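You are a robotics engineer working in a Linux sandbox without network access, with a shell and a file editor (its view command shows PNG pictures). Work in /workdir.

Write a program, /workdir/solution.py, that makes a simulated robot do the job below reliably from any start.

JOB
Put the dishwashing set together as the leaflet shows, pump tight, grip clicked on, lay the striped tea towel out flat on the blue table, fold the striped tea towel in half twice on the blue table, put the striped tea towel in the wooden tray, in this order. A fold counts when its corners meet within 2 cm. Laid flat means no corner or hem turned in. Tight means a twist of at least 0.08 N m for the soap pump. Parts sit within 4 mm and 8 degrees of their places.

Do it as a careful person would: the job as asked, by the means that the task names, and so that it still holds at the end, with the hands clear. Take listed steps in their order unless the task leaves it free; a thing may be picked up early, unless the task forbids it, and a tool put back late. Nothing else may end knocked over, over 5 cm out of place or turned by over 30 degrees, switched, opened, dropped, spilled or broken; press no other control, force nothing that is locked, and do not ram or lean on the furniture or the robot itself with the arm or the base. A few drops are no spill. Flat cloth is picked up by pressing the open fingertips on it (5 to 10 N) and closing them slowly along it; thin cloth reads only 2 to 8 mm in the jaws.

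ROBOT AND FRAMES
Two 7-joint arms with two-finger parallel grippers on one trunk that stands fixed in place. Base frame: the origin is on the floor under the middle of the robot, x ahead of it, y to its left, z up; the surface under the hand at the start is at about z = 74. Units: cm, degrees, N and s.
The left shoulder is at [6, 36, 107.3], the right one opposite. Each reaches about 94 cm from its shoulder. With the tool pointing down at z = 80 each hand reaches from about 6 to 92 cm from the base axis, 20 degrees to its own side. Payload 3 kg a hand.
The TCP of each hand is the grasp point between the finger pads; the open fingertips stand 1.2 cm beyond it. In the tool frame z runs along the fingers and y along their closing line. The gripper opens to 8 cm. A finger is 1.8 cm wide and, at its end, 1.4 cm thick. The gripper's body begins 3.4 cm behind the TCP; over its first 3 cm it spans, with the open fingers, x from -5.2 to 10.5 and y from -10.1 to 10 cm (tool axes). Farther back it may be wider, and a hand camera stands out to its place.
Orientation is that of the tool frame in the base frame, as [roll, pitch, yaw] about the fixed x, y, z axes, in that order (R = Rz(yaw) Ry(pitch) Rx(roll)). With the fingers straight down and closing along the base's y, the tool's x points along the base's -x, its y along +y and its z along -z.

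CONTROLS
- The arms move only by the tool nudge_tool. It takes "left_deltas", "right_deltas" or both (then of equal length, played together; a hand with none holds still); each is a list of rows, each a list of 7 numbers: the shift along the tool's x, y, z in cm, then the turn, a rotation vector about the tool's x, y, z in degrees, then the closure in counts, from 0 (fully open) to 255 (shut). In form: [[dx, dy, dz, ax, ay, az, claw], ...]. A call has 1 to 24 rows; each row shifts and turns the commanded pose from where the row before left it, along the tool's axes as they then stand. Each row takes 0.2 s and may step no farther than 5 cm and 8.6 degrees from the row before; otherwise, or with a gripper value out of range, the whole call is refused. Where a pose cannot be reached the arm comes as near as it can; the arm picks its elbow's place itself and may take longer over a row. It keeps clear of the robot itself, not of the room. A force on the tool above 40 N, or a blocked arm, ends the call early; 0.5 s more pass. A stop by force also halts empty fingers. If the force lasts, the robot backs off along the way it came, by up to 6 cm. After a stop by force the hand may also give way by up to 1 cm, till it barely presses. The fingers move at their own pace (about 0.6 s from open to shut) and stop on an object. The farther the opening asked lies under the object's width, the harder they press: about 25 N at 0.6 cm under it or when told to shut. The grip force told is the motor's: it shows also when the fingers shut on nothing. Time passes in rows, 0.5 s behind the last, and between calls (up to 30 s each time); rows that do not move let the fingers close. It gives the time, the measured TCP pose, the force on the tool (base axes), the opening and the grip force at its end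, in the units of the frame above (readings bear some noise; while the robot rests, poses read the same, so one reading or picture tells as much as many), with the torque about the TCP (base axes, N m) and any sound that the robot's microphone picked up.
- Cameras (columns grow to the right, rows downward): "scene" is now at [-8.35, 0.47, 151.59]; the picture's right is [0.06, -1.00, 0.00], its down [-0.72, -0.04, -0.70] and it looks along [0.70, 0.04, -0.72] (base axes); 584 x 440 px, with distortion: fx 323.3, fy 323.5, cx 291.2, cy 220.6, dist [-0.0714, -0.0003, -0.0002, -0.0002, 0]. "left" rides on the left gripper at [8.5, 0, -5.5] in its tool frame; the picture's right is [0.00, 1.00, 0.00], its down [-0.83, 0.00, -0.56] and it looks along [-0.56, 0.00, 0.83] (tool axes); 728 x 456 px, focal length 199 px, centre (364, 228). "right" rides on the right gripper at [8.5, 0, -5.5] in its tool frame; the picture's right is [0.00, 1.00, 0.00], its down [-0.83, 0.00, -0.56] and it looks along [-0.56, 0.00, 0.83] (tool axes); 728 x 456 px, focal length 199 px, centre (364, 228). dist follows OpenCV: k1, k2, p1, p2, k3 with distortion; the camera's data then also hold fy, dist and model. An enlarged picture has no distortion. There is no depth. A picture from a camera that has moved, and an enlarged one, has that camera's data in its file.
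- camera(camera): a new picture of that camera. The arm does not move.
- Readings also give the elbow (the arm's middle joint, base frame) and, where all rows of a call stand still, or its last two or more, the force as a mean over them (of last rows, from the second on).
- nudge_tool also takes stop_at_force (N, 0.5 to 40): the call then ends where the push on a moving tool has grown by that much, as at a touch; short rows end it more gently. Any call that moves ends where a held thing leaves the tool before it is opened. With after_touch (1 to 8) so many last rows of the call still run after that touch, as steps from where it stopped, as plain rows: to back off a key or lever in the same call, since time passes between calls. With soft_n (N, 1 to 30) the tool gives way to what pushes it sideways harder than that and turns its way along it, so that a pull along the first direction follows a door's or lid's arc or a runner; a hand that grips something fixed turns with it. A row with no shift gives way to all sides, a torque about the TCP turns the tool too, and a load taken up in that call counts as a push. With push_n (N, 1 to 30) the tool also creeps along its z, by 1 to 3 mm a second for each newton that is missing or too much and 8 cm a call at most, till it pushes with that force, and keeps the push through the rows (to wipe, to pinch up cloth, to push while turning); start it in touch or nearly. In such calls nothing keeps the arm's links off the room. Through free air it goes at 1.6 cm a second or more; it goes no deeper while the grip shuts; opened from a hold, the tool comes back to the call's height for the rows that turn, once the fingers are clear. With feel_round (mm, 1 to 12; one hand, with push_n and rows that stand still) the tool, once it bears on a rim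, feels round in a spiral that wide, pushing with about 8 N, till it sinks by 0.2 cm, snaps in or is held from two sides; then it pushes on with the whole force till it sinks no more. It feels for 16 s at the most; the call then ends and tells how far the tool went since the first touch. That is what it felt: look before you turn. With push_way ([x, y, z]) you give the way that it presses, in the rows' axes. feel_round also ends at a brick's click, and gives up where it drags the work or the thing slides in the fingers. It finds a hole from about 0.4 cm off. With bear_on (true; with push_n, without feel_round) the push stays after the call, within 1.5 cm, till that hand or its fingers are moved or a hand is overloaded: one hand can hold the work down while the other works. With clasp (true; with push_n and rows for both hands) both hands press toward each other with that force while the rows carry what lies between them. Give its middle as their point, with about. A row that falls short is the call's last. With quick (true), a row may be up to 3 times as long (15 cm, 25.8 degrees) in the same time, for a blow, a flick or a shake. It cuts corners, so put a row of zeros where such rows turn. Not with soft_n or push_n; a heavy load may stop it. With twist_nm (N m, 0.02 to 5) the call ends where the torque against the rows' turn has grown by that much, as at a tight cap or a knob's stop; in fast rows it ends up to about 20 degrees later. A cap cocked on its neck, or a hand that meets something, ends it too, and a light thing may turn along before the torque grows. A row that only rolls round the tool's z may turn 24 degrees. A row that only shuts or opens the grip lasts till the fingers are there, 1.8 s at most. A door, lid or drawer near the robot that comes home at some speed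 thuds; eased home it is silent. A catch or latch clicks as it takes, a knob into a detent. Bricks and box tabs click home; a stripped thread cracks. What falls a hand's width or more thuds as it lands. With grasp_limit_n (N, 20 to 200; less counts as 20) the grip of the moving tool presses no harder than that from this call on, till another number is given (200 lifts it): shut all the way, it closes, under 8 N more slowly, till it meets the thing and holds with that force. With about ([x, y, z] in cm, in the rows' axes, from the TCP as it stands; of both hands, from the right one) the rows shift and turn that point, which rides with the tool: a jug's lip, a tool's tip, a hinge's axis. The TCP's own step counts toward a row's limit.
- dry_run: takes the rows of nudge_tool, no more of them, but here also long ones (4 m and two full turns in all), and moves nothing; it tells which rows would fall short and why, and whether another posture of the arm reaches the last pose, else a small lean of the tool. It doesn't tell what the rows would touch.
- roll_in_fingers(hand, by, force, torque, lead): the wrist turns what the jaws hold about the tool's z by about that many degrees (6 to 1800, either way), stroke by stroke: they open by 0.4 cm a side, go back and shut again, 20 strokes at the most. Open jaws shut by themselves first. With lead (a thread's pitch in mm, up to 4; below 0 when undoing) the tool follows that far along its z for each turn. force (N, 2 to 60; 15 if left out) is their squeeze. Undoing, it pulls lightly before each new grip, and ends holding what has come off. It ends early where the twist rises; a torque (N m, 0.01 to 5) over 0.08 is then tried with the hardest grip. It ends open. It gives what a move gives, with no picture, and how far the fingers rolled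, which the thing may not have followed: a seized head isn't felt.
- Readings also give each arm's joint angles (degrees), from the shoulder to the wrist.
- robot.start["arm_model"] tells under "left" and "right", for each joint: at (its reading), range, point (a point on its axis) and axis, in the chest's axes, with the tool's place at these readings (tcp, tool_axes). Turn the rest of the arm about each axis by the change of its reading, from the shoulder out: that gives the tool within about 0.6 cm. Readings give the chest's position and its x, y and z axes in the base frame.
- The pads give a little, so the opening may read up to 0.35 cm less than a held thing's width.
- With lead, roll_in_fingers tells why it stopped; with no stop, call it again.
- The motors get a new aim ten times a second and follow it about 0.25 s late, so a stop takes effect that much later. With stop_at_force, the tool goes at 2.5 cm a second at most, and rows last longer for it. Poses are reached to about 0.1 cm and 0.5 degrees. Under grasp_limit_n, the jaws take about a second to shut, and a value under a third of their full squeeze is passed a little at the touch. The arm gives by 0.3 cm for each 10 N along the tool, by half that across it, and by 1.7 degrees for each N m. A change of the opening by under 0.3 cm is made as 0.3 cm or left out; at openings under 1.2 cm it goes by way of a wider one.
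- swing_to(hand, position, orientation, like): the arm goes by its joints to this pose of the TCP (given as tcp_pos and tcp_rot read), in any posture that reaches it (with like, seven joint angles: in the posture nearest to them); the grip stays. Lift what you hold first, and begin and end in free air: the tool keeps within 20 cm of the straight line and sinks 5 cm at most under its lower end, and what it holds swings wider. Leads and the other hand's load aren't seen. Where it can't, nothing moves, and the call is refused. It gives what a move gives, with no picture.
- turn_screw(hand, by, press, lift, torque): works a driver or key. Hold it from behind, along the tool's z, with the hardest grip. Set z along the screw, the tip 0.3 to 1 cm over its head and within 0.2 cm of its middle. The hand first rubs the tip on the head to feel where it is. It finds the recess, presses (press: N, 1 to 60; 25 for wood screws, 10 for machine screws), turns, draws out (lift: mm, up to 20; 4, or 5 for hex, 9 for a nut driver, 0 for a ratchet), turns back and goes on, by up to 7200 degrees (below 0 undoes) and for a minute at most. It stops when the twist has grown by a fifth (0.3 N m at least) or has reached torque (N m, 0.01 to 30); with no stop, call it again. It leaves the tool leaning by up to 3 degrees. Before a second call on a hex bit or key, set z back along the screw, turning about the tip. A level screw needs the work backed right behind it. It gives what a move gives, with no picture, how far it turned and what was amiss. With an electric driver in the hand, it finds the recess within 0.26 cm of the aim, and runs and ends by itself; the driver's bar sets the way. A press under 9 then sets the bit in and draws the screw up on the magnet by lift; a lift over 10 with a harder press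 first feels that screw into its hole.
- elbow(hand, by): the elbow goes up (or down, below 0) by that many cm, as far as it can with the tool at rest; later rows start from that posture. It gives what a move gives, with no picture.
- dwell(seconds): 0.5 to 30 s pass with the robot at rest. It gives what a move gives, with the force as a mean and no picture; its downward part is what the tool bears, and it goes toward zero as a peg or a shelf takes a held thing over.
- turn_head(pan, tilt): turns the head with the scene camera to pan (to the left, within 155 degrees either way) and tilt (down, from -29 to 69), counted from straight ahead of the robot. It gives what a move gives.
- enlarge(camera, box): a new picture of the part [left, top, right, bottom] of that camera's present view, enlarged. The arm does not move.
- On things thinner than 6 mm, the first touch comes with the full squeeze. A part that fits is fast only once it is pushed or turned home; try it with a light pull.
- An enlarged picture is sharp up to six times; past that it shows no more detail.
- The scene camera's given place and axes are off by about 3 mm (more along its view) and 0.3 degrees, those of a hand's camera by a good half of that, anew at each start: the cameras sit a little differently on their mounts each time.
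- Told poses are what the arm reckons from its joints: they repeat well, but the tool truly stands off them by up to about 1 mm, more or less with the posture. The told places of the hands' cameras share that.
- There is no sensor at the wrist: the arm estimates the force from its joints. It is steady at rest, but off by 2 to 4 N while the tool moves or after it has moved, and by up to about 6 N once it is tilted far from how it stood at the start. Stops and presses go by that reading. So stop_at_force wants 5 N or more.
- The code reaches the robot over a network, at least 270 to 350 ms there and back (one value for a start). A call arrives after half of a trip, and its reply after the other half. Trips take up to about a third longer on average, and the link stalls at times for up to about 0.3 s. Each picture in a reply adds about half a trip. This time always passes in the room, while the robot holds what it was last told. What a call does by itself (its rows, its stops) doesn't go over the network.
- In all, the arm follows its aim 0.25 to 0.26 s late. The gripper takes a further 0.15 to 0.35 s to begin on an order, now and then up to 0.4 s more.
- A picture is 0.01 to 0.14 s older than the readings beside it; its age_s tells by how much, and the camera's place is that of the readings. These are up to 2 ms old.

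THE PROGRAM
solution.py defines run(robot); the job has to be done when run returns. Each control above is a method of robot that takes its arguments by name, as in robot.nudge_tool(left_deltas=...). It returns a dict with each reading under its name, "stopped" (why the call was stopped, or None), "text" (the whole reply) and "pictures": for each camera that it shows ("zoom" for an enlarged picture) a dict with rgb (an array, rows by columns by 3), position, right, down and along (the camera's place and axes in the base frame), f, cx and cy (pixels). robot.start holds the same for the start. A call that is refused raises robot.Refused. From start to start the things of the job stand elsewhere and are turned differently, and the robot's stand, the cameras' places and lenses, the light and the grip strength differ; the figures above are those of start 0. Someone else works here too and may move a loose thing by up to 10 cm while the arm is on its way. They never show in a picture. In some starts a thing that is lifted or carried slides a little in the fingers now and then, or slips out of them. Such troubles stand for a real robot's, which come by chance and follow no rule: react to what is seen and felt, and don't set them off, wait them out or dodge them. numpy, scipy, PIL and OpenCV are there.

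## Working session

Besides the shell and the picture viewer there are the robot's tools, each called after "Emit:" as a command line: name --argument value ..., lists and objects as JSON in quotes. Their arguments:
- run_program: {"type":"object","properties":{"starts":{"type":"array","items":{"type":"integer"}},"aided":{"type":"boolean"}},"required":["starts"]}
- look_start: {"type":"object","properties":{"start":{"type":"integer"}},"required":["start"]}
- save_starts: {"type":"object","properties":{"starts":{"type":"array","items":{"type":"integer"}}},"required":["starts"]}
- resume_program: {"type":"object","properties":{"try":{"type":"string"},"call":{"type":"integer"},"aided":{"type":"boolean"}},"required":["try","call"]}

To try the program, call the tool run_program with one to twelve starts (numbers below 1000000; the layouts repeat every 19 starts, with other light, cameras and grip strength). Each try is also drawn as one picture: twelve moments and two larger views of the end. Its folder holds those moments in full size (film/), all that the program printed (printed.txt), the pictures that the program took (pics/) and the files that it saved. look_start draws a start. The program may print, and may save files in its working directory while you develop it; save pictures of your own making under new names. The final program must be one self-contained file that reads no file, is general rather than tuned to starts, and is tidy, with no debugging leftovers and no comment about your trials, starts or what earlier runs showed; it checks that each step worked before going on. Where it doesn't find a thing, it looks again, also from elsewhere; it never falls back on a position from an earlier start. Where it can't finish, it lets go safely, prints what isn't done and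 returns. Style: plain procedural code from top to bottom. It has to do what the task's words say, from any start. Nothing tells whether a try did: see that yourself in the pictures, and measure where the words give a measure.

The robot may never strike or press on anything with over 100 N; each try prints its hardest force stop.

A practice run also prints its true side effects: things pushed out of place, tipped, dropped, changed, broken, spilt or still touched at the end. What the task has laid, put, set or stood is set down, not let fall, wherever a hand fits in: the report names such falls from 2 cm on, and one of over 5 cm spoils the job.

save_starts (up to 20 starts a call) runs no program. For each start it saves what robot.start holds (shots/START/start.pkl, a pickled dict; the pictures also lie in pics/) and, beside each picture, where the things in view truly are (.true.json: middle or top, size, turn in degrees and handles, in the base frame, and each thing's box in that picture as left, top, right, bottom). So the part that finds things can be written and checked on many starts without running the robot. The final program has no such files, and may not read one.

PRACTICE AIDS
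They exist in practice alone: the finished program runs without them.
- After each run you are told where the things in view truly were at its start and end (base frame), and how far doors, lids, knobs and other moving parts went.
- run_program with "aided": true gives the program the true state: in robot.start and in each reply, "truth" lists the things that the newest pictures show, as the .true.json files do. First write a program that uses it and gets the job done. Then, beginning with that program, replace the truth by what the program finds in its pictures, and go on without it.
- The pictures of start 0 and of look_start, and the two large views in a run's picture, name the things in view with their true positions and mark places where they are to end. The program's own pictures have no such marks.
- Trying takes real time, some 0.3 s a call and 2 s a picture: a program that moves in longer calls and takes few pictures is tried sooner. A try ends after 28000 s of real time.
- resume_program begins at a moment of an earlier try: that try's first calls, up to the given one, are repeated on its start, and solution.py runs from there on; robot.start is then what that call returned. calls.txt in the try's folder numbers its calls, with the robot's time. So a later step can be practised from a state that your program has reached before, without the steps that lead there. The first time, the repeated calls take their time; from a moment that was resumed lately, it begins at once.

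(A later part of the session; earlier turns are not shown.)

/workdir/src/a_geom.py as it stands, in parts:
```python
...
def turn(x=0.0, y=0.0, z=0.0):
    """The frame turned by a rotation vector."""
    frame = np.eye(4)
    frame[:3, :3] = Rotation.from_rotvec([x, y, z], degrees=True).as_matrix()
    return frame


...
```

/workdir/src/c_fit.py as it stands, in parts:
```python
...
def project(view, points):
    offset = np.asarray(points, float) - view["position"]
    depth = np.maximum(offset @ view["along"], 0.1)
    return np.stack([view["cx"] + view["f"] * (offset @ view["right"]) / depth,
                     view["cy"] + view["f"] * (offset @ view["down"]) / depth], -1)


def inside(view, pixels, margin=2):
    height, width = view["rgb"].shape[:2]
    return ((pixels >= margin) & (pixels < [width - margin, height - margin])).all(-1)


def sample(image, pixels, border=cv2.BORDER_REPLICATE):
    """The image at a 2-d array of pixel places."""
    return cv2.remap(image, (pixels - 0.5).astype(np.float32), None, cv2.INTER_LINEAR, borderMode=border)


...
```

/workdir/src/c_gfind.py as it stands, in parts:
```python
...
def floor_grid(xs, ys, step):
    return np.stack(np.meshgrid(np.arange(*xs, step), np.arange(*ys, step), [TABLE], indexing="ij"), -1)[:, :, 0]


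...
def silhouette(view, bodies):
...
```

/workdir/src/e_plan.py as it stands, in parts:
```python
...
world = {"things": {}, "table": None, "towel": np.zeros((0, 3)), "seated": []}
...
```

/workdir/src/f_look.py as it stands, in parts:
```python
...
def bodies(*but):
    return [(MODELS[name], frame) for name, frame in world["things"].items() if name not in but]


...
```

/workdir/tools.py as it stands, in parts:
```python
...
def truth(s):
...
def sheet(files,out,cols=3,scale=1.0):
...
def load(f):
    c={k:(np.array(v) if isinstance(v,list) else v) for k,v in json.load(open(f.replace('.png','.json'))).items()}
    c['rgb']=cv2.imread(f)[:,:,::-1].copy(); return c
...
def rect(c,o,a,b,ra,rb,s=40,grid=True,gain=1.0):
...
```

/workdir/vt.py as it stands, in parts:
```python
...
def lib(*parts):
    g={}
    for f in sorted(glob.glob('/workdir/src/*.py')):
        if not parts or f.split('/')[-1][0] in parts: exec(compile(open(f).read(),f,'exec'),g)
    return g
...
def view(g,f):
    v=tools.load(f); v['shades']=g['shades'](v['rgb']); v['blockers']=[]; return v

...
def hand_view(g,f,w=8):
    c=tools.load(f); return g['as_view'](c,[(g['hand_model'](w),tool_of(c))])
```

```bash
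cd /workdir && ls runs/; for d in runs/004* runs/005* runs/006* runs/007*; do echo $d; ls $d/pics/*.png | xargs -n1 basename | tr '\n' ' '; echo; done; for d in runs/006*; do echo $d; cut -c1-200 $d/printed.txt; done
```

```text
002_start0
003_start0
004_start0
005_start0
006_start14
006_start4
006_start7
007_start14
007_start4
007_start7
008_start1
008_start14
008_start15
008_start17
008_start18
008_start2
008_start3
008_start4
008_start5
008_start9
009_start1
010_start17
010_start2
010_start5
011_start5
012_start5
013_start5
014_start12
014_start14
014_start17
014_start2
015_start12
015_start14
015_start17
015_start2
016_start2
017_start12
017_start14
017_start17
017_start2
runs/004_start0
000_left.png 000_right.png 000_scene.png 002_zoom.png 005_zoom.png 007_zoom.png 014_right.png 017_zoom.png 020_scene.png 022_left.png 
runs/005_start0
000_left.png 000_right.png 000_scene.png 002_zoom.png 011_right.png 015_scene.png 016_left.png 
runs/006_start14
000_left.png 000_right.png 000_scene.png 017_left.png 023_left.png 025_scene.png 033_right.png 
runs/006_start4
000_left.png 000_right.png 000_scene.png 017_left.png 023_left.png 025_scene.png 033_right.png 
runs/006_start7
000_left.png 000_right.png 000_scene.png 017_left.png 023_left.png 025_scene.png 033_right.png 
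runs/007_start14
000_left.png 000_right.png 000_scene.png 002_zoom.png 005_zoom.png 040_right.png 047_scene.png 054_right.png 061_scene.png 067_right.png 
runs/007_start4
000_left.png 000_right.png 000_scene.png 002_zoom.png 005_zoom.png 039_right.png 046_scene.png 052_right.png 060_scene.png 066_right.png 
runs/007_start7
000_left.png 000_right.png 000_scene.png 002_zoom.png 005_zoom.png 040_right.png 046_scene.png 052_right.png 060_scene.png 066_right.png 
runs/006_start14
 t 0.0 TOWEL [81.3, [[52.1, -7.8, 74.1], [61.3, -0.6, 76.2], [48.1, -2.8, 80.3], [37.9, -16.8, 74.1]], 0.18] 8.0 8.0
pinch t 27.3 right [41.51, -13.3, 75.41] [-179.9, -0.3, 179.8] F [-2.4, -2.7, 6.8] T [0.21, -0.02, 0.11] w 0.46 37.7 q [45.6, 23.8, -8.4, 148.2, 22.1, 9.2, 16.2]  []
hang t 30.8 TOWEL [123.1, [[39.0, -7.3, 80.5], [49.3, -2.7, 80.0], [40.4, -0.5, 120.4], [38.9, -11.2, 119.7]], 0.08] 8.0 0.46
tail t 36.5 TOWEL [89.3, [[41.2, -6.4, 74.1], [51.7, -5.6, 74.1], [40.3, -32.6, 86.4], [39.0, -42.6, 85.8]], 0.36] 8.0 0.46
pinch t 54.8 left [50.91, -8.58, 75.46] [179.8, 0.3, 90.0] F [-0.6, 0.6, 7.5] T [-0.16, -0.12, 0.1] w 0.3 37.6 q [18.5, 47.8, 26.8, 104.4, -34.7, 35.9, -23.6]  []
stretch t 57.3 TOWEL [104.6, [[43.1, -10.8, 77.5], [52.2, -2.8, 100.9], [50.7, -33.1, 100.5], [48.9, -42.8, 100.8]], 0.31] 0.3 0.46
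laid t 62.2 TOWEL [79.9, [[38.7, -9.3, 74.2], [32.1, -2.8, 76.8], [30.8, -35.7, 75.5], [28.5, -42.6, 76.0]], 0.3] 0.3 0.46
free t 71.1 TOWEL [79.7, [[38.7, -9.3, 74.2], [34.0, -3.1, 76.1], [31.8, -33.0, 76.0], [27.0, -44.2, 74.1]], 0.34] 8.0 7.95
runs/006_start4
 t 0.0 TOWEL [82.1, [[62.8, 0.4, 75.8], [73.2, 4.6, 75.5], [57.4, 6.9, 78.6], [57.2, -7.7, 74.9]], 0.16] 7.99 7.99
pinch t 21.9 right [59.17, -3.0, 75.83] [179.9, 0.3, -180.0] F [-2.4, -0.7, 8.1] T [0.12, -0.26, 0.0] w 0.41 23.8 q [29.9, 41.6, 1.9, 108.0, -2.6, 30.1, 33.5]  []
hang t 24.8 TOWEL [123.3, [[52.8, -0.9, 91.1], [61.0, -2.5, 88.3], [55.3, 1.5, 114.8], [57.3, -5.4, 116.8]], 0.1] 7.99 0.41
tail t 30.0 TOWEL [87.1, [[53.0, -6.0, 76.5], [60.1, -4.0, 74.1], [55.4, -23.5, 79.1], [57.6, -31.0, 80.6]], 0.23] 7.99 0.41
pinch t 51.7 left [59.76, -7.06, 75.44] [-179.9, 0.4, 90.2] F [0.3, 2.4, 6.9] T [-0.18, 0.06, -0.07] w 0.38 9.0 q [17.6, 54.5, 24.5, 89.6, -29.4, 42.2, -34.8]  []
stretch t 54.2 TOWEL [104.6, [[62.1, -13.6, 78.0], [67.9, -1.0, 99.3], [65.3, -26.3, 95.9], [67.4, -33.0, 98.0]], 0.2] 0.35 0.41
laid t 58.9 TOWEL [80.2, [[63.4, -12.6, 74.1], [48.2, -0.7, 75.0], [47.8, -25.7, 74.1], [46.4, -33.1, 76.9]], 0.3] 0.35 0.41
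free t 66.2 TOWEL [80.1, [[63.4, -12.5, 74.1], [49.3, -1.7, 74.1], [47.7, -23.6, 74.1], [45.9, -35.6, 77.4]], 0.31] 7.97 7.99
runs/006_start7
 t 0.0 TOWEL [81.8, [[52.8, -5.5, 74.9], [63.9, -2.9, 75.5], [50.9, -1.2, 78.5], [42.2, -15.3, 74.8]], 0.16] 8.0 8.0
pinch t 24.0 right [45.87, -11.72, 75.97] [179.7, 0.1, -179.9] F [1.2, -0.9, 8.7] T [0.03, 0.29, -0.03] w 1.01 34.2 q [27.4, 25.8, 2.9, 141.2, -4.7, 12.9, 34.6]  []
hang t 26.8 TOWEL [123.1, [[38.7, -6.7, 93.7], [54.1, -13.3, 90.7], [49.6, -2.4, 113.9], [41.7, -11.0, 111.7]], 0.08] 8.0 0.47
tail t 31.9 TOWEL [86.2, [[40.7, -9.8, 74.6], [54.1, -15.9, 74.1], [51.2, -26.9, 76.3], [41.5, -34.4, 74.8]], 0.26] 8.0 0.47
STOPPED stopped in row 9 (left hand): the force on the tool passed its limit at 40 N (the readings are from after the stop) (hand on the other arm); the commanded pose is now the measured one
STOPPED stopped in row 3 (left hand): the force on the tool passed its limit at 40 N (the readings are from after the stop); the commanded pose is now the measured one
pinch t 44.0 left [54.7, -18.12, 85.88] [-175.3, 0.4, 117.8] F [2.1, 3.0, 6.1] T [-0.48, 0.67, -0.04] w 0.0 28.0 q [25.6, 50.9, 29.1, 79.6, -21.3, 56.2, -4.7]  []
STOPPED stopped in row 3 (right hand): the force on the tool passed its limit at 40 N (the readings are from after the stop); the commanded pose is now the measured one
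stretch t 45.8 TOWEL [87.1, [[39.2, -11.9, 74.5], [54.2, -16.8, 74.1], [51.6, -28.9, 76.1], [41.9, -34.7, 75.4]], 0.26] 0.0 0.47
laid t 50.9 TOWEL [80.6, [[41.6, -25.1, 74.1], [56.8, -29.2, 74.1], [45.3, -32.1, 76.4], [35.8, -38.3, 74.1]], 0.24] 0.0 0.47
free t 59.8 TOWEL [80.7, [[41.6, -25.0, 74.1], [56.8, -29.2, 74.1], [45.1, -32.1, 76.4], [35.3, -37.9, 74.1]], 0.25] 8.0 7.96
```

View /workdir/runs/007_start7/film.png

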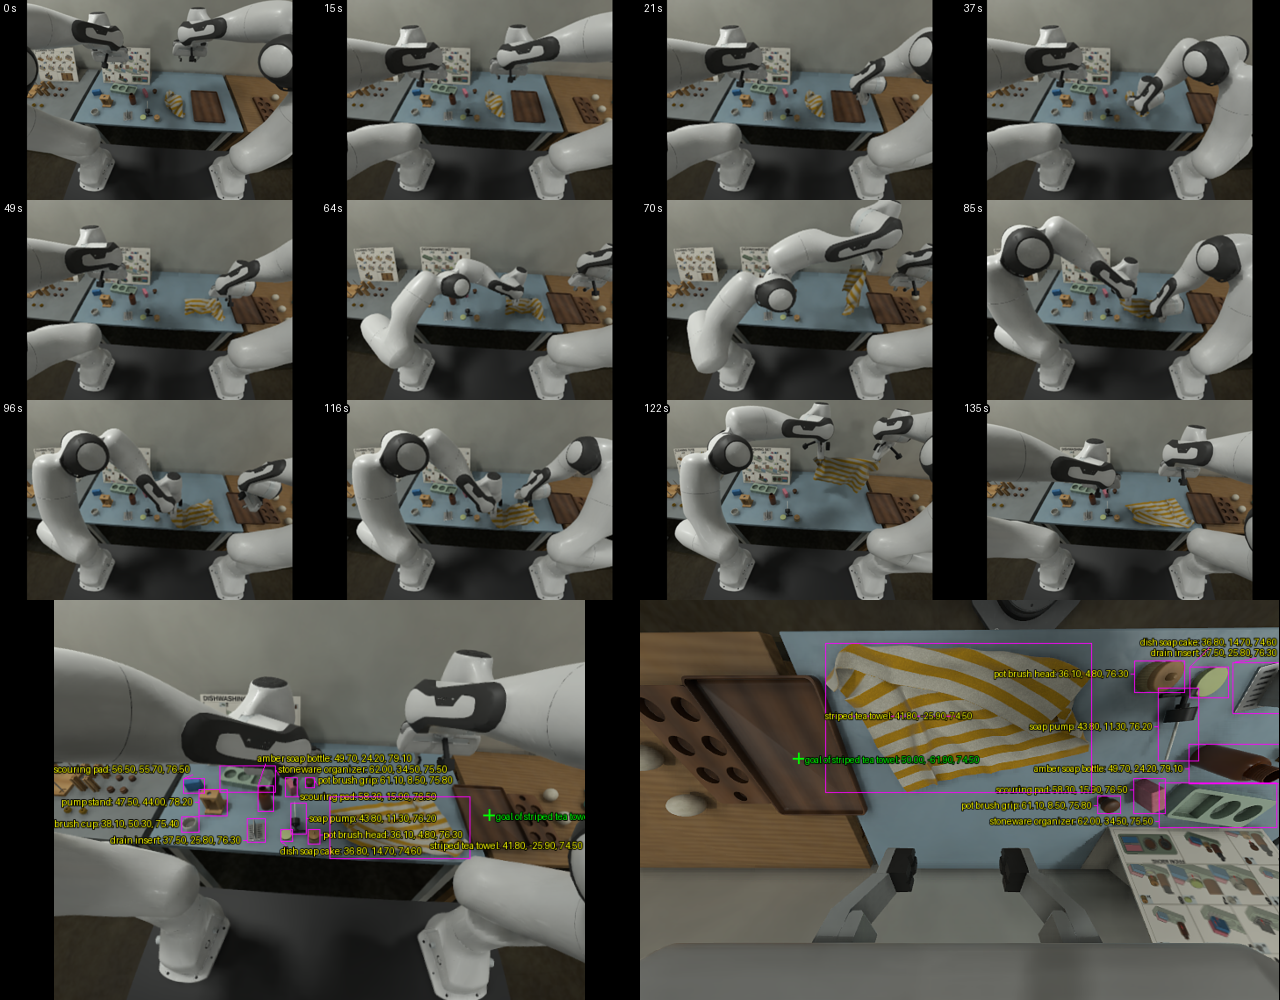

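```bash
cd /workdir && cat tools.py | head -40 && python - <<'E'
from tools import *
import numpy as np, cv2
ims=[]
for s in range(19):
    T=truth(s)
    T={t['name']:t for t in T} if isinstance(T,list) else T
    if s==0: print(T.keys()); print(T['striped tea towel']); print(T['leaflet']); print(T.get('blue table'))
    break
E
```

```text
import pickle, json, numpy as np, cv2, glob
def truth(s):
    out={}
    for c in ('scene','left','right'):
        seen={}
        for t in json.load(open(f'/workdir/shots/{s}/pics/000_{c}.true.json'))['things']:
            k=t['name']; 
            key=(k,tuple(t.get('centre',t.get('top'))))
            out[key]=t
    return list(out.values())
def sheet(files,out,cols=3,scale=1.0):
    ims=[cv2.imread(f) if isinstance(f,str) else f for f in files]
    ims=[cv2.resize(i,None,fx=scale,fy=scale,interpolation=cv2.INTER_AREA if scale<1 else cv2.INTER_CUBIC) for i in ims]
    h=max(i.shape[0] for i in ims); w=max(i.shape[1] for i in ims)
    rows=(len(ims)+cols-1)//cols
    S=np.zeros((rows*h,cols*w,3),np.uint8)
    for k,i in enumerate(ims):
        S[k//cols*h:k//cols*h+i.shape[0],k%cols*w:k%cols*w+i.shape[1]]=i
    cv2.imwrite(out,S)
def load(f):
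    c={k:(np.array(v) if isinstance(v,list) else v) for k,v in json.load(open(f.replace('.png','.json'))).items()}
    c['rgb']=cv2.imread(f)[:,:,::-1].copy(); return c
def proj(c,P):
    d=np.asarray(P,float)-c['position']
    z=d@c['along']; x=d@c['right']/z; y=d@c['down']/z
    if 'dist' in c:
        r2=x*x+y*y; s=1+c['dist'][0]*r2+c['dist'][1]*r2*r2; x=x*s; y=y*s
    return np.stack([c['cx']+c['f']*x,c['cy']+c.get('fy',c['f'])*y],-1)
def rect(c,o,a,b,ra,rb,s=40,grid=True,gain=1.0):
    A,B=np.meshgrid(np.arange(ra[0],ra[1],1/s),np.arange(rb[1],rb[0],-1/s))
    uv=proj(c,np.array(o)+A[...,None]*np.array(a)+B[...,None]*np.array(b)).astype(np.float32)
    im=cv2.remap(c['rgb'][:,:,::-1].copy(),uv[...,0],uv[...,1],cv2.INTER_CUBIC)
    im=(255*(im/255.)**(1/gain)).astype(np.uint8)
    if grid:
        ov=im.copy()
        for x in range(int(np.ceil(ra[0])),int(ra[1])+1):
            u=int(round((x-ra[0])*s)); cv2.line(ov,(u,0),(u,im.shape[0]),(0,255,255),1); cv2.putText(im,str(x),(u+2,12),0,.4,(0,255,255))
        for y in range(int(np.ceil(rb[0])),int(rb[1])+1):
            v=int(round((rb[1]-y)*s)); cv2.line(ov,(0,v),(im.shape[1],v),(0,255,255),1); cv2.putText(im,str(y),(2,v-2),0,.4,(0,255,255))
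        im=cv2.addWeighted(im,.75,ov,.25,0)
dict_keys(['stoneware organizer', 'drain insert', 'scouring pad', 'amber soap bottle', 'brush cup', 'dish soap cake', 'pot brush head', 'soap pump', 'pot brush grip', 'striped tea towel', 'blue table', 'tray', 'pump stand', 'wooden tray'])
{'name': 'striped tea towel', 'centre': [61.8, -8.9, 76.6], 'corners': [[47.5, -16.6, 74.2], [75.6, -5.8, 75.5], [75.6, -5.8, 75.5], [51.0, -6.3, 77.6]], 'top_z': 81.6, 'own_corners': [[64.7, -10.4, 74.1], [75.6, -5.8, 75.5], [60.9, -2.7, 77.4], [51.1, -17.7, 74.1]], 'lies_open': 0.18, 'box': [330, 0, 437, 210]}Traceback (most recent call last):
  File "<stdin>", line 7, in <module>
KeyError: 'leaflet'
```

```bash
cd /workdir && cat > /tmp/lay.py <<'E'
from tools import *
import numpy as np, cv2
L={}
ims=[]
for s in range(19):
    T={t['name']:t for t in truth(s)}
    tray=T.get('wooden tray',T.get('tray')); tc=tray.get('centre',tray.get('top'))
    front=tc[0]-20.1; ty=tc[1]
    im=np.full((66*3,125*3,3),255,np.uint8)
    P=lambda x,y:(int((100-(y-ty))*3),int((63-(x-front))*3))
    def R(c,yaw,a,b,col):
        M=np.array([[np.cos(np.radians(yaw)),-np.sin(np.radians(yaw))],[np.sin(np.radians(yaw)),np.cos(np.radians(yaw))]])
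        q=np.array([P(*(np.array(c[:2])+M@[i*a/2,j*b/2])) for i,j in((1,1),(1,-1),(-1,-1),(-1,1))]); cv2.fillPoly(im,[q],col)
    R([front+30,ty+37],0,60,120,(240,220,200)); R(tc,0,29,22,(40,80,120))
    R([front+16,ty+36],0,30,45,(180,240,240))
    o=T.get('stoneware organizer'); st=T.get('pump stand'); lf=T.get('leaflet')
    if o: R(o['centre'],o['yaw'],22,8.4,(0,120,0))
    if st: R(st['centre'],st['yaw'],6.8,7.2,(0,0,200))
    if lf: R(np.array(lf['centre'])-[0,0,0],lf['yaw'],42,19,(100,100,100))
    for c,col in zip(T['striped tea towel']['own_corners'],[(0,0,0)]*4): cv2.circle(im,P(*c[:2]),2,col,-1)
    cv2.putText(im,'%d f%.0f ty%.0f'%(s,front,ty),(230,20),0,.5,(0,0,0))
    ims.append(im)
sheet(ims,'v.png',4,.9)
E
rm -f v.png; PYTHONPATH=. python /tmp/lay.py
```

```text
Traceback (most recent call last):
  File "/tmp/lay.py", line 1, in <module>
    from tools import *
  File "/workdir/tools.py", line 1, in <module>
    import pickle, json, numpy as np, cv2, glob
ModuleNotFoundError: No module named 'cv2'
```

View /workdir/v.png

```text
The path /workdir/v.png does not exist. Please provide a valid path.
```

```bash
cd /workdir && echo $PYTHONPATH; python - < /tmp/lay.py
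```

```text
(no output)
```

View /workdir/v.png

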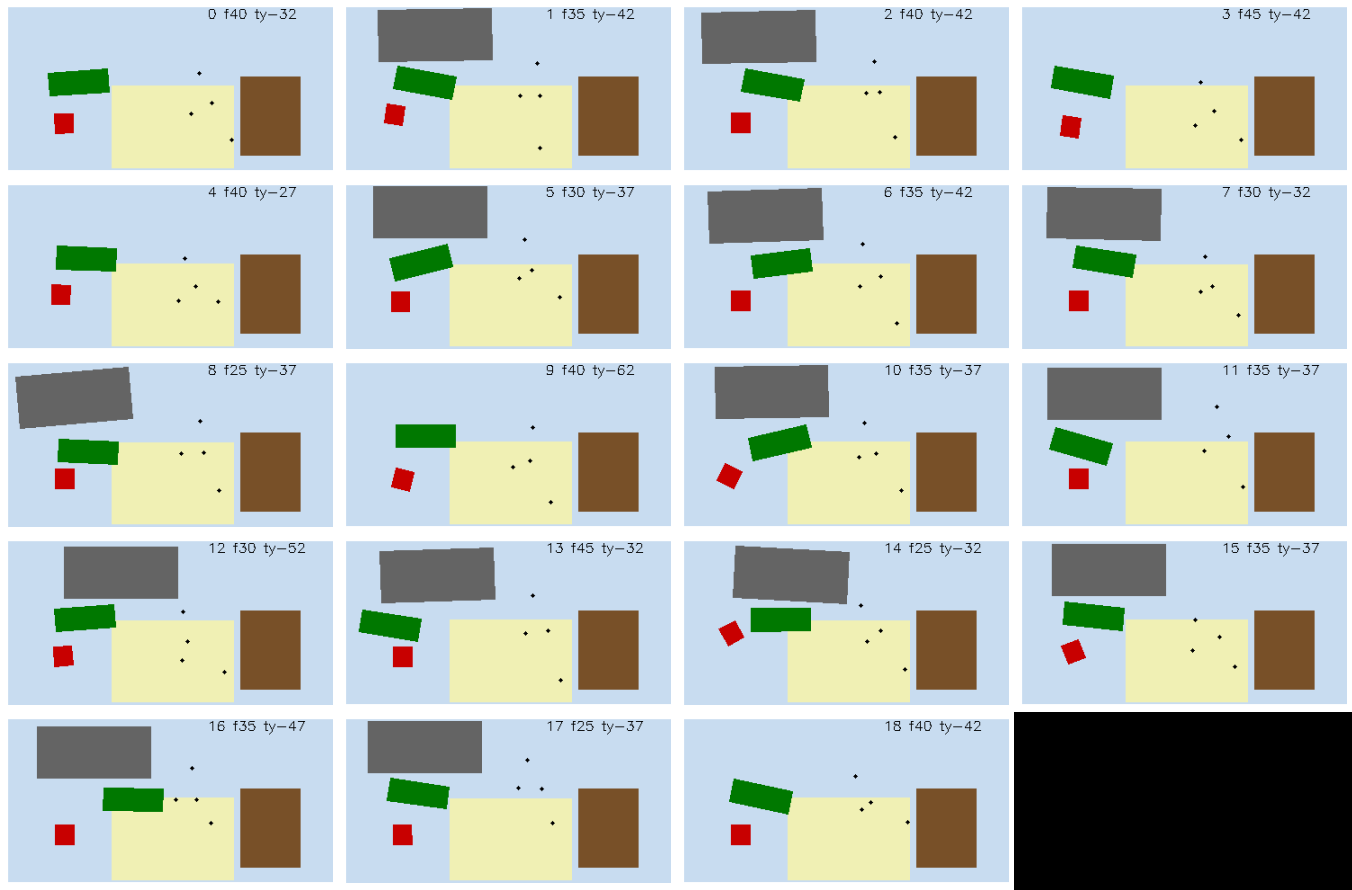

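```bash
cd /workdir && rm -f v.png && python - <<'E'
from tools import *
ims=[]
for f,o in (('runs/007_start14/pics/067_right.png',(41,0)),('runs/007_start4/pics/066_right.png',(56,5)),('runs/007_start14/pics/054_right.png',(41,0)),('runs/007_start4/pics/052_right.png',(56,5))):
    c=load(f); p=c['position']; print(p)
    ims.append(rect(c,(p[0]+6,p[1],74.2),(0,-1,0),(1,0,0),(-32,32),(-22,22),s=10,grid=False))
sheet(ims,'v.png',2)
E
grep -h "free\|laid" runs/007_start{14,4}/printed.txt | cut -c1-200
```

```text
[ 31.6  -26.97 110.52]
[ 46.66 -22.02 110.54]
[ 32.43 -36.84 103.35]
[ 47.51 -32.11 103.41]
laid 98.0 79.4 [[39.0, -11.0, 74.1], [48.5, -10.5, 74.1], [35.5, -43.4, 74.2], [32.1, -54.0, 76.7]] 0.41 0.0 5.06
free 120.4 79.4 [[43.0, -31.2, 74.1], [50.9, -27.3, 74.1], [58.9, -41.7, 74.4], [53.5, -47.8, 78.4]] 0.25 5.02 5.06
laid 101.7 80.5 [[58.7, -36.9, 74.1], [68.9, -30.1, 74.6], [60.9, -44.1, 74.1], [53.7, -51.0, 74.6]] 0.25 0.0 5.05
free 131.4 80.2 [[63.0, -40.4, 74.1], [53.1, -38.1, 74.1], [61.5, -40.3, 74.1], [61.8, -47.8, 74.7]] 0.24 5.02 5.08
```

View /workdir/v.png

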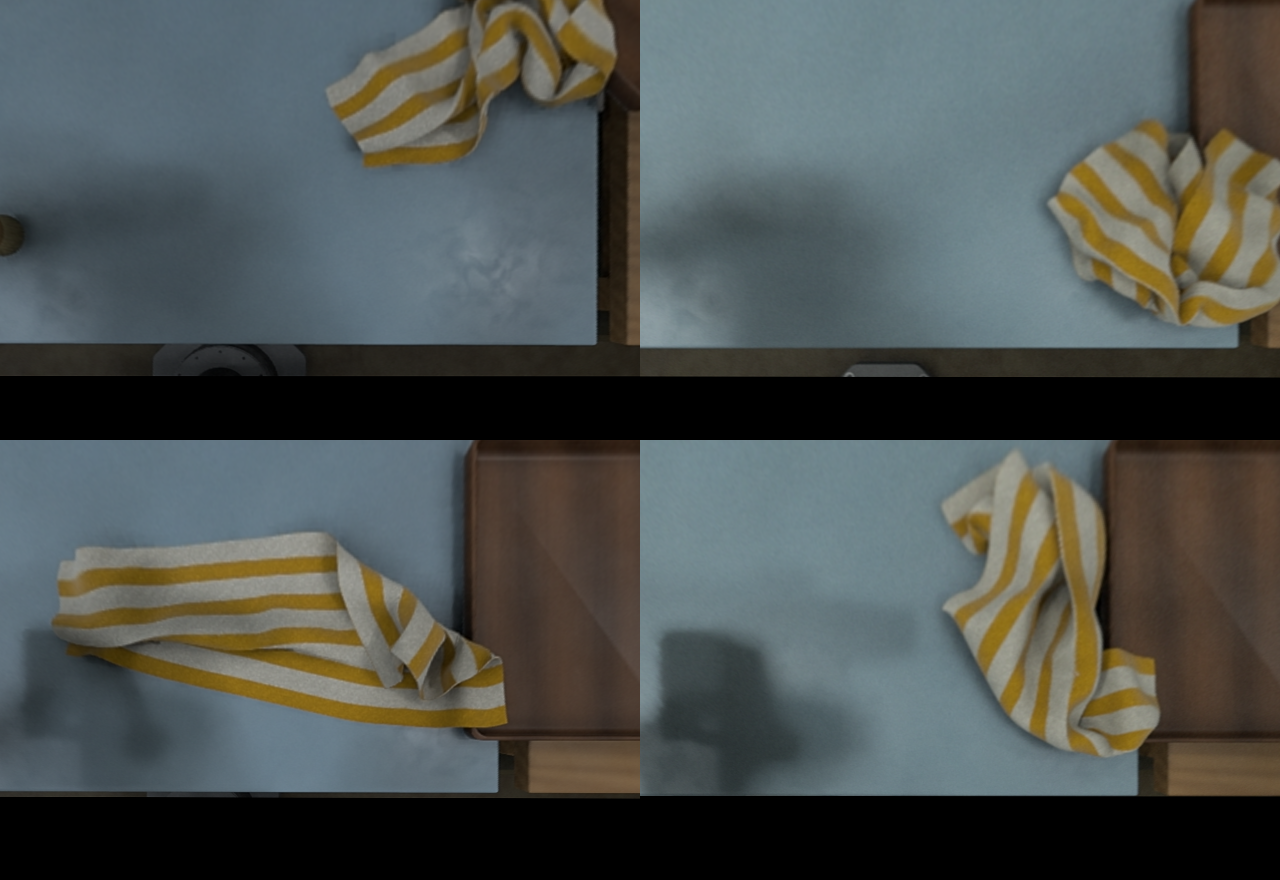

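```bash
cd /workdir && cat vt.py && python - <<'E'
from vt import *
from tools import *
g=lib('a','b','c')
import glob
for f in sorted(glob.glob('runs/00[4-7]*/pics/0[1-9]*_[rl]*.png'))[::2]+['runs/007_start4/pics/000_left.png','runs/007_start4/pics/000_right.png']+['shots/%d/pics/000_right.png'%s for s in range(0,19,2)]:
    c=load(f); v=g['as_view'](c); S=v['shades']
    Y=(S[...,2]<-0.8)&(S[...,1]<0.5)&(S[...,0]>-1)&(S[...,1]<-0.45*S[...,2])
    Y=cv2.morphologyEx(Y.astype(np.uint8),cv2.MORPH_OPEN,np.ones((2,2)))
    C=cv2.morphologyEx(Y,cv2.MORPH_CLOSE,np.ones((15,15)))
    W=cv2.erode(C-Y,np.ones((4,4)))>0; Y=cv2.erode(Y,np.ones((3,3)))>0
    if W.sum()>20 and Y.sum()>20: print(f[5:],'W',np.percentile(S[W],[15,50,85],axis=0).T.round(2).tolist(),'Y',np.median(S[Y],0).round(2))
E
```

```text
# vision test helpers
import glob, json, sys, time, numpy as np, cv2
import tools
def lib(*parts):
    g={}
    for f in sorted(glob.glob('/workdir/src/*.py')):
        if not parts or f.split('/')[-1][0] in parts: exec(compile(open(f).read(),f,'exec'),g)
    return g
NAMES={'stoneware organizer':'organizer','drain insert':'insert','amber soap bottle':'bottle','brush cup':'cup','dish soap cake':'cake','pot brush head':'brush head','pot brush grip':'brush grip','pump stand':'stand','soap pump':'pump'}
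def draw(g,view,shape,frame,others=(),img=None,col=(0,255,0),k=1):
    im=view['rgb'][:,:,::-1].copy() if img is None else img
    P,_=g['outline'](view,shape,frame,others)
    for u,v in g['project'](view,P):
        cv2.circle(im,(int((u*k-.5)*16),int((v*k-.5)*16)),14,col,-1,cv2.LINE_AA,4)
    return im
def crop(g,view,shape,frame,size=360,gamma=1.0,others=(),pad=1.15):
    uv=g['project'](view,g['apply'](frame,shape['points']))
    c=(uv.min(0)+uv.max(0))/2; h=np.ptp(uv,axis=0).max()/2*pad
    k=size/2/h
    M=np.array([[k,0,size/2-k*c[0]+.5*k-.5],[0,k,size/2-k*c[1]+.5*k-.5]])
    im=cv2.warpAffine(view['rgb'][:,:,::-1].copy(),M,(size,size),flags=cv2.INTER_CUBIC)
    im=(255*(im/255.)**gamma).astype(np.uint8)
    P,_=g['outline'](view,shape,frame,others)
    for u,v in (g['project'](view,P)-c)*k+size/2:
        cv2.circle(im,(int((u-.5)*16),int((v-.5)*16)),12,(0,255,0),-1,cv2.LINE_AA,4)
    return im
def view(g,f):
    v=tools.load(f); v['shades']=g['shades'](v['rgb']); v['blockers']=[]; return v

def tool_of(c):
    A=np.c_[c['right'],c['down'],c['along']]@np.linalg.inv(np.array([[0,1,0],[-.827,0,-.562],[-.562,0,.827]]).T)
    U,_,V=np.linalg.svd(A); T=np.eye(4); T[:3,:3]=U@V; T[:3,3]=c['position']-T[:3,:3]@[8.5,0,-5.5]; return T
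def hand_view(g,f,w=8):
    c=tools.load(f); return g['as_view'](c,[(g['hand_model'](w),tool_of(c))])
004_start0/pics/014_right.png W [[-1.08, -1.04, -1.01], [0.36, 0.38, 0.39], [-1.47, -1.42, -1.37]] Y [-0.75  0.36 -1.16]
005_start0/pics/011_right.png W [[-1.03, -0.82, -0.21], [0.29, 0.33, 0.37], [-1.18, -0.93, -0.65]] Y [-0.47  0.37 -1.32]
006_start14/pics/017_left.png W [[-1.01, -0.56, 0.04], [0.14, 0.2, 0.32], [-0.78, -0.34, -0.21]] Y [-0.77  0.38 -1.33]
006_start14/pics/033_right.png W [[-0.06, 0.12, 0.19], [0.15, 0.16, 0.22], [-0.37, -0.22, -0.21]] Y [-0.42  0.39 -1.35]
006_start7/pics/017_left.png W [[-1.07, -0.32, -0.12], [0.16, 0.17, 0.37], [-1.3, -0.27, -0.22]] Y [-0.6   0.38 -1.42]
006_start7/pics/033_right.png W [[-0.17, 0.07, 0.16], [0.15, 0.17, 0.24], [-0.43, -0.24, -0.21]] Y [-0.42  0.38 -1.3 ]
007_start14/pics/054_right.png W [[-0.02, 0.13, 0.22], [0.15, 0.16, 0.22], [-0.38, -0.22, -0.21]] Y [-0.43  0.39 -1.38]
007_start4/pics/039_right.png W [[-0.52, -0.29, -0.03], [0.16, 0.2, 0.31], [-0.65, -0.31, -0.22]] Y [-0.56  0.38 -1.17]
007_start4/pics/066_right.png W [[-0.09, 0.04, 0.11], [0.15, 0.17, 0.22], [-0.36, -0.24, -0.21]] Y [-0.43  0.38 -1.28]
007_start7/pics/052_right.png W [[-0.57, -0.22, 0.01], [0.15, 0.17, 0.3], [-0.62, -0.25, -0.23]] Y [-0.71  0.37 -1.21]
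007_start4/pics/000_left.png W [[-0.14, 0.12, 0.14], [0.13, 0.14, 0.19], [-0.47, -0.12, -0.08]] Y [-0.31  0.27 -1.18]
007_start4/pics/000_right.png W [[0.11, 0.22, 0.24], [0.15, 0.15, 0.22], [-0.38, -0.2, -0.2]] Y [-0.36  0.38 -1.36]
/0/pics/000_right.png W [[-0.18, -0.03, 0.22], [0.15, 0.16, 0.26], [-0.49, -0.23, -0.2]] Y [-0.34  0.38 -1.26]
/2/pics/000_right.png W [[0.03, 0.25, 0.29], [0.14, 0.15, 0.24], [-0.47, -0.2, -0.19]] Y [-0.3   0.36 -1.24]
/4/pics/000_right.png W [[0.11, 0.22, 0.24], [0.15, 0.15, 0.22], [-0.38, -0.2, -0.2]] Y [-0.36  0.38 -1.36]
/6/pics/000_right.png W [[-0.45, 0.04, 0.28], [0.15, 0.16, 0.26], [-0.53, -0.24, -0.2]] Y [-0.28  0.37 -1.23]
/8/pics/000_right.png W [[-0.3, 0.1, 0.22], [0.15, 0.19, 0.27], [-0.62, -0.31, -0.2]] Y [-0.37  0.38 -1.24]
/10/pics/000_right.png W [[-0.06, 0.24, 0.26], [0.14, 0.14, 0.21], [-0.38, -0.2, -0.19]] Y [-0.3   0.38 -1.28]
/12/pics/000_right.png W [[-0.35, -0.17, -0.01], [0.15, 0.2, 0.29], [-0.63, -0.33, -0.22]] Y [-0.38  0.37 -1.3 ]
/14/pics/000_right.png W [[-0.86, -0.28, 0.05], [0.15, 0.19, 0.29], [-0.59, -0.29, -0.21]] Y [-0.55  0.37 -1.26]
/16/pics/000_right.png W [[0.05, 0.16, 0.23], [0.14, 0.15, 0.21], [-0.38, -0.21, -0.19]] Y [-0.37  0.38 -1.33]
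/18/pics/000_right.png W [[-0.09, 0.17, 0.24], [0.15, 0.17, 0.28], [-0.57, -0.23, -0.2]] Y [-0.36  0.37 -1.18]
```

```bash
cd /workdir && cat > src/i_cloth.py <<'E'
# ---------------------------------------------------------------- seeing the towel

LENGTH, WIDTH = 45.0, 30.0
STRIPE_PERIOD, YELLOW_WIDTH = 3.75, 1.5
CELL = 0.2

# The table from above, in cells from an origin: where the towel lies, and where it is yellow.
Chart = namedtuple("Chart", "origin cloth yellow")

# A tip of the towel's outline: how much it looks like a corner lying flat (0 to 1), the ways of its long and short
# edge, and whether its outermost stripe is yellow.
Tip = namedtuple("Tip", "place score long short yellow")


def chart_of(view, height=0.2):
    (front, back), (right, left) = world["table"]
    grid = floor_grid((front, back), (right, left), CELL) + [0, 0, height]
    pixels = project(view, grid)
    _, red, blue = np.moveaxis(sample(view["shades"], pixels), -1, 0)
    hidden = silhouette(view, bodies("tray") + view["blockers"]).astype(np.float32)
    cloth = (red - blue > 0.19) & (np.abs(red - 0.12 + 0.2 * blue) < 0.1) & inside(view, pixels) & (sample(hidden, pixels) < 0.5)
    yellow = cloth & (blue < -0.72)
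    labels, count = ndimage.label(ndimage.binary_opening(ndimage.binary_closing(cloth, iterations=2), iterations=2))
    largest = labels == 1 + np.bincount(labels[yellow], minlength=count + 2)[1:].argmax()
    cloth = ndimage.binary_fill_holes(ndimage.binary_closing(cloth) & ndimage.binary_dilation(largest, iterations=4))
    return Chart(np.array([front, right]), cloth, yellow & cloth)


def read(chart, layer, points):
    cells = np.rint((points - chart.origin) / CELL).astype(int)
    return layer[np.clip(cells[..., 0], 0, layer.shape[0] - 1), np.clip(cells[..., 1], 0, layer.shape[1] - 1)]


def cloth_points(chart):
    return chart.origin + CELL * np.argwhere(chart.cloth)


def rim_points(chart):
    contours = cv2.findContours(chart.cloth.astype(np.uint8), cv2.RETR_EXTERNAL, cv2.CHAIN_APPROX_NONE)[0]
    return chart.origin + CELL * max(contours, key=cv2.contourArea)[:, 0, ::-1]


def patch(firsts, seconds):
    return np.stack(np.meshgrid(firsts, seconds), -1).reshape(-1, 2)


def as_corner(chart, place):
    """The corner that best matches the chart about this place."""
    places = place + patch(*[np.arange(-0.8, 0.9, 0.2)] * 2)
    axes = np.array([turn(z=angle)[:2, :2].T * [[1], [side]] for angle in range(0, 360, 5) for side in (1, -1)])
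    along, off = np.arange(0.4, 4.2, 0.6), [-0.45, -1.0]
    inner = patch(along[::2], np.arange(0.35, 5.3, 0.45))

    def shown(layer, points):
        return read(chart, layer, places[:, None, None] + points @ axes)

    shape = (shown(chart.cloth, np.r_[patch(along, [0.35]), patch([0.35], along)]).mean(-1)
             * (1 - shown(chart.cloth, patch(along, off)).mean(-1)) * (1 - shown(chart.cloth, patch(off, along)).mean(-1)))
    yellow = shown(chart.yellow, inner)
    patterns = [(inner[:, 1] + lead) % STRIPE_PERIOD < YELLOW_WIDTH for lead in (YELLOW_WIDTH, 0)]
    scores = np.array([shape * (yellow[..., pattern].mean(-1) - yellow[..., ~pattern].mean(-1)) for pattern in patterns])
    colour, where, which = np.unravel_index(scores.argmax(), scores.shape)
    return Tip(places[where], scores.max(), *axes[which], bool(colour))


def tips_of(chart):
    """The pointed places of the towel's outline, the best corners first."""
    rim = rim_points(chart)
    share = read(chart, ndimage.gaussian_filter(chart.cloth.astype(float), 1.5 / CELL), rim)
    pointed = (share == ndimage.minimum_filter1d(share, int(4 / CELL), mode="wrap")) & (share < 0.42)
    return sorted((as_corner(chart, place) for place in rim[pointed]), key=lambda tip: -tip.score)
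E
cat > /tmp/t20.py <<'E'
from vt import *
from tools import *
import sys
g=lib('a','b','c','d','e','f','i')
def drawchart(g,view,ch,tips,half=(26,36),k=1.6):
    P=g['cloth_points'](ch); c=(P.min(0)+P.max(0))/2; s=5*k
    im=rect(view,(*c,74.2),(0,-1,0),(1,0,0),(-half[1],half[1]),(-half[0],half[0]),s=s,grid=False)
    px=lambda p:(int((c[1]-p[1]+half[1])*s),int((c[0]-p[0]+half[0])*s))
    for p in g['rim_points'](ch)[::2]: cv2.circle(im,px(p),0,(255,0,0),-1)
    for t in tips:
        col=(0,0,255) if t.score>.55 else (120,0,120)
        cv2.line(im,px(t.place),px(t.place+4*t.long),col,2); cv2.line(im,px(t.place),px(t.place+2*t.short),col,1)
        cv2.putText(im,'%d%s'%(100*t.score,'WY'[t.yellow]),px(t.place),0,.45,(0,255,0) if t.score>.55 else (0,0,0),1,cv2.LINE_AA)
    return im
if __name__=='__main__':
    ims=[]
    for f in sorted(glob.glob('runs/007*/pics/0[3-9]*_right.png')):
        s=int(f.split('start')[1].split('/')[0]); T={t['name']:t for t in truth(s)}; tc=T['wooden tray']['centre']
        g['world']['table']=(tc[0]-20.1,tc[0]+39.9),(tc[1]-23,tc[1]+97)
        v=hand_view(g,f); t0=time.time(); ch=g['chart_of'](v); tips=g['tips_of'](ch); print(f,time.time()-t0)
        ims.append(drawchart(g,v,ch,tips,(20,28),1.5))
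    sheet(ims,'v.png',3)
E
rm -f v.png; python /tmp/t20.py
```

```text
runs/007_start14/pics/040_right.png 0.2616915702819824
runs/007_start14/pics/054_right.png 0.22445154190063477
runs/007_start14/pics/067_right.png 0.193772554397583
runs/007_start4/pics/039_right.png 0.2538273334503174
runs/007_start4/pics/052_right.png 0.1750352382659912
runs/007_start4/pics/066_right.png 0.16881394386291504
runs/007_start7/pics/040_right.png 0.46248650550842285
runs/007_start7/pics/052_right.png 0.3483560085296631
runs/007_start7/pics/066_right.png 0.14800620079040527
```

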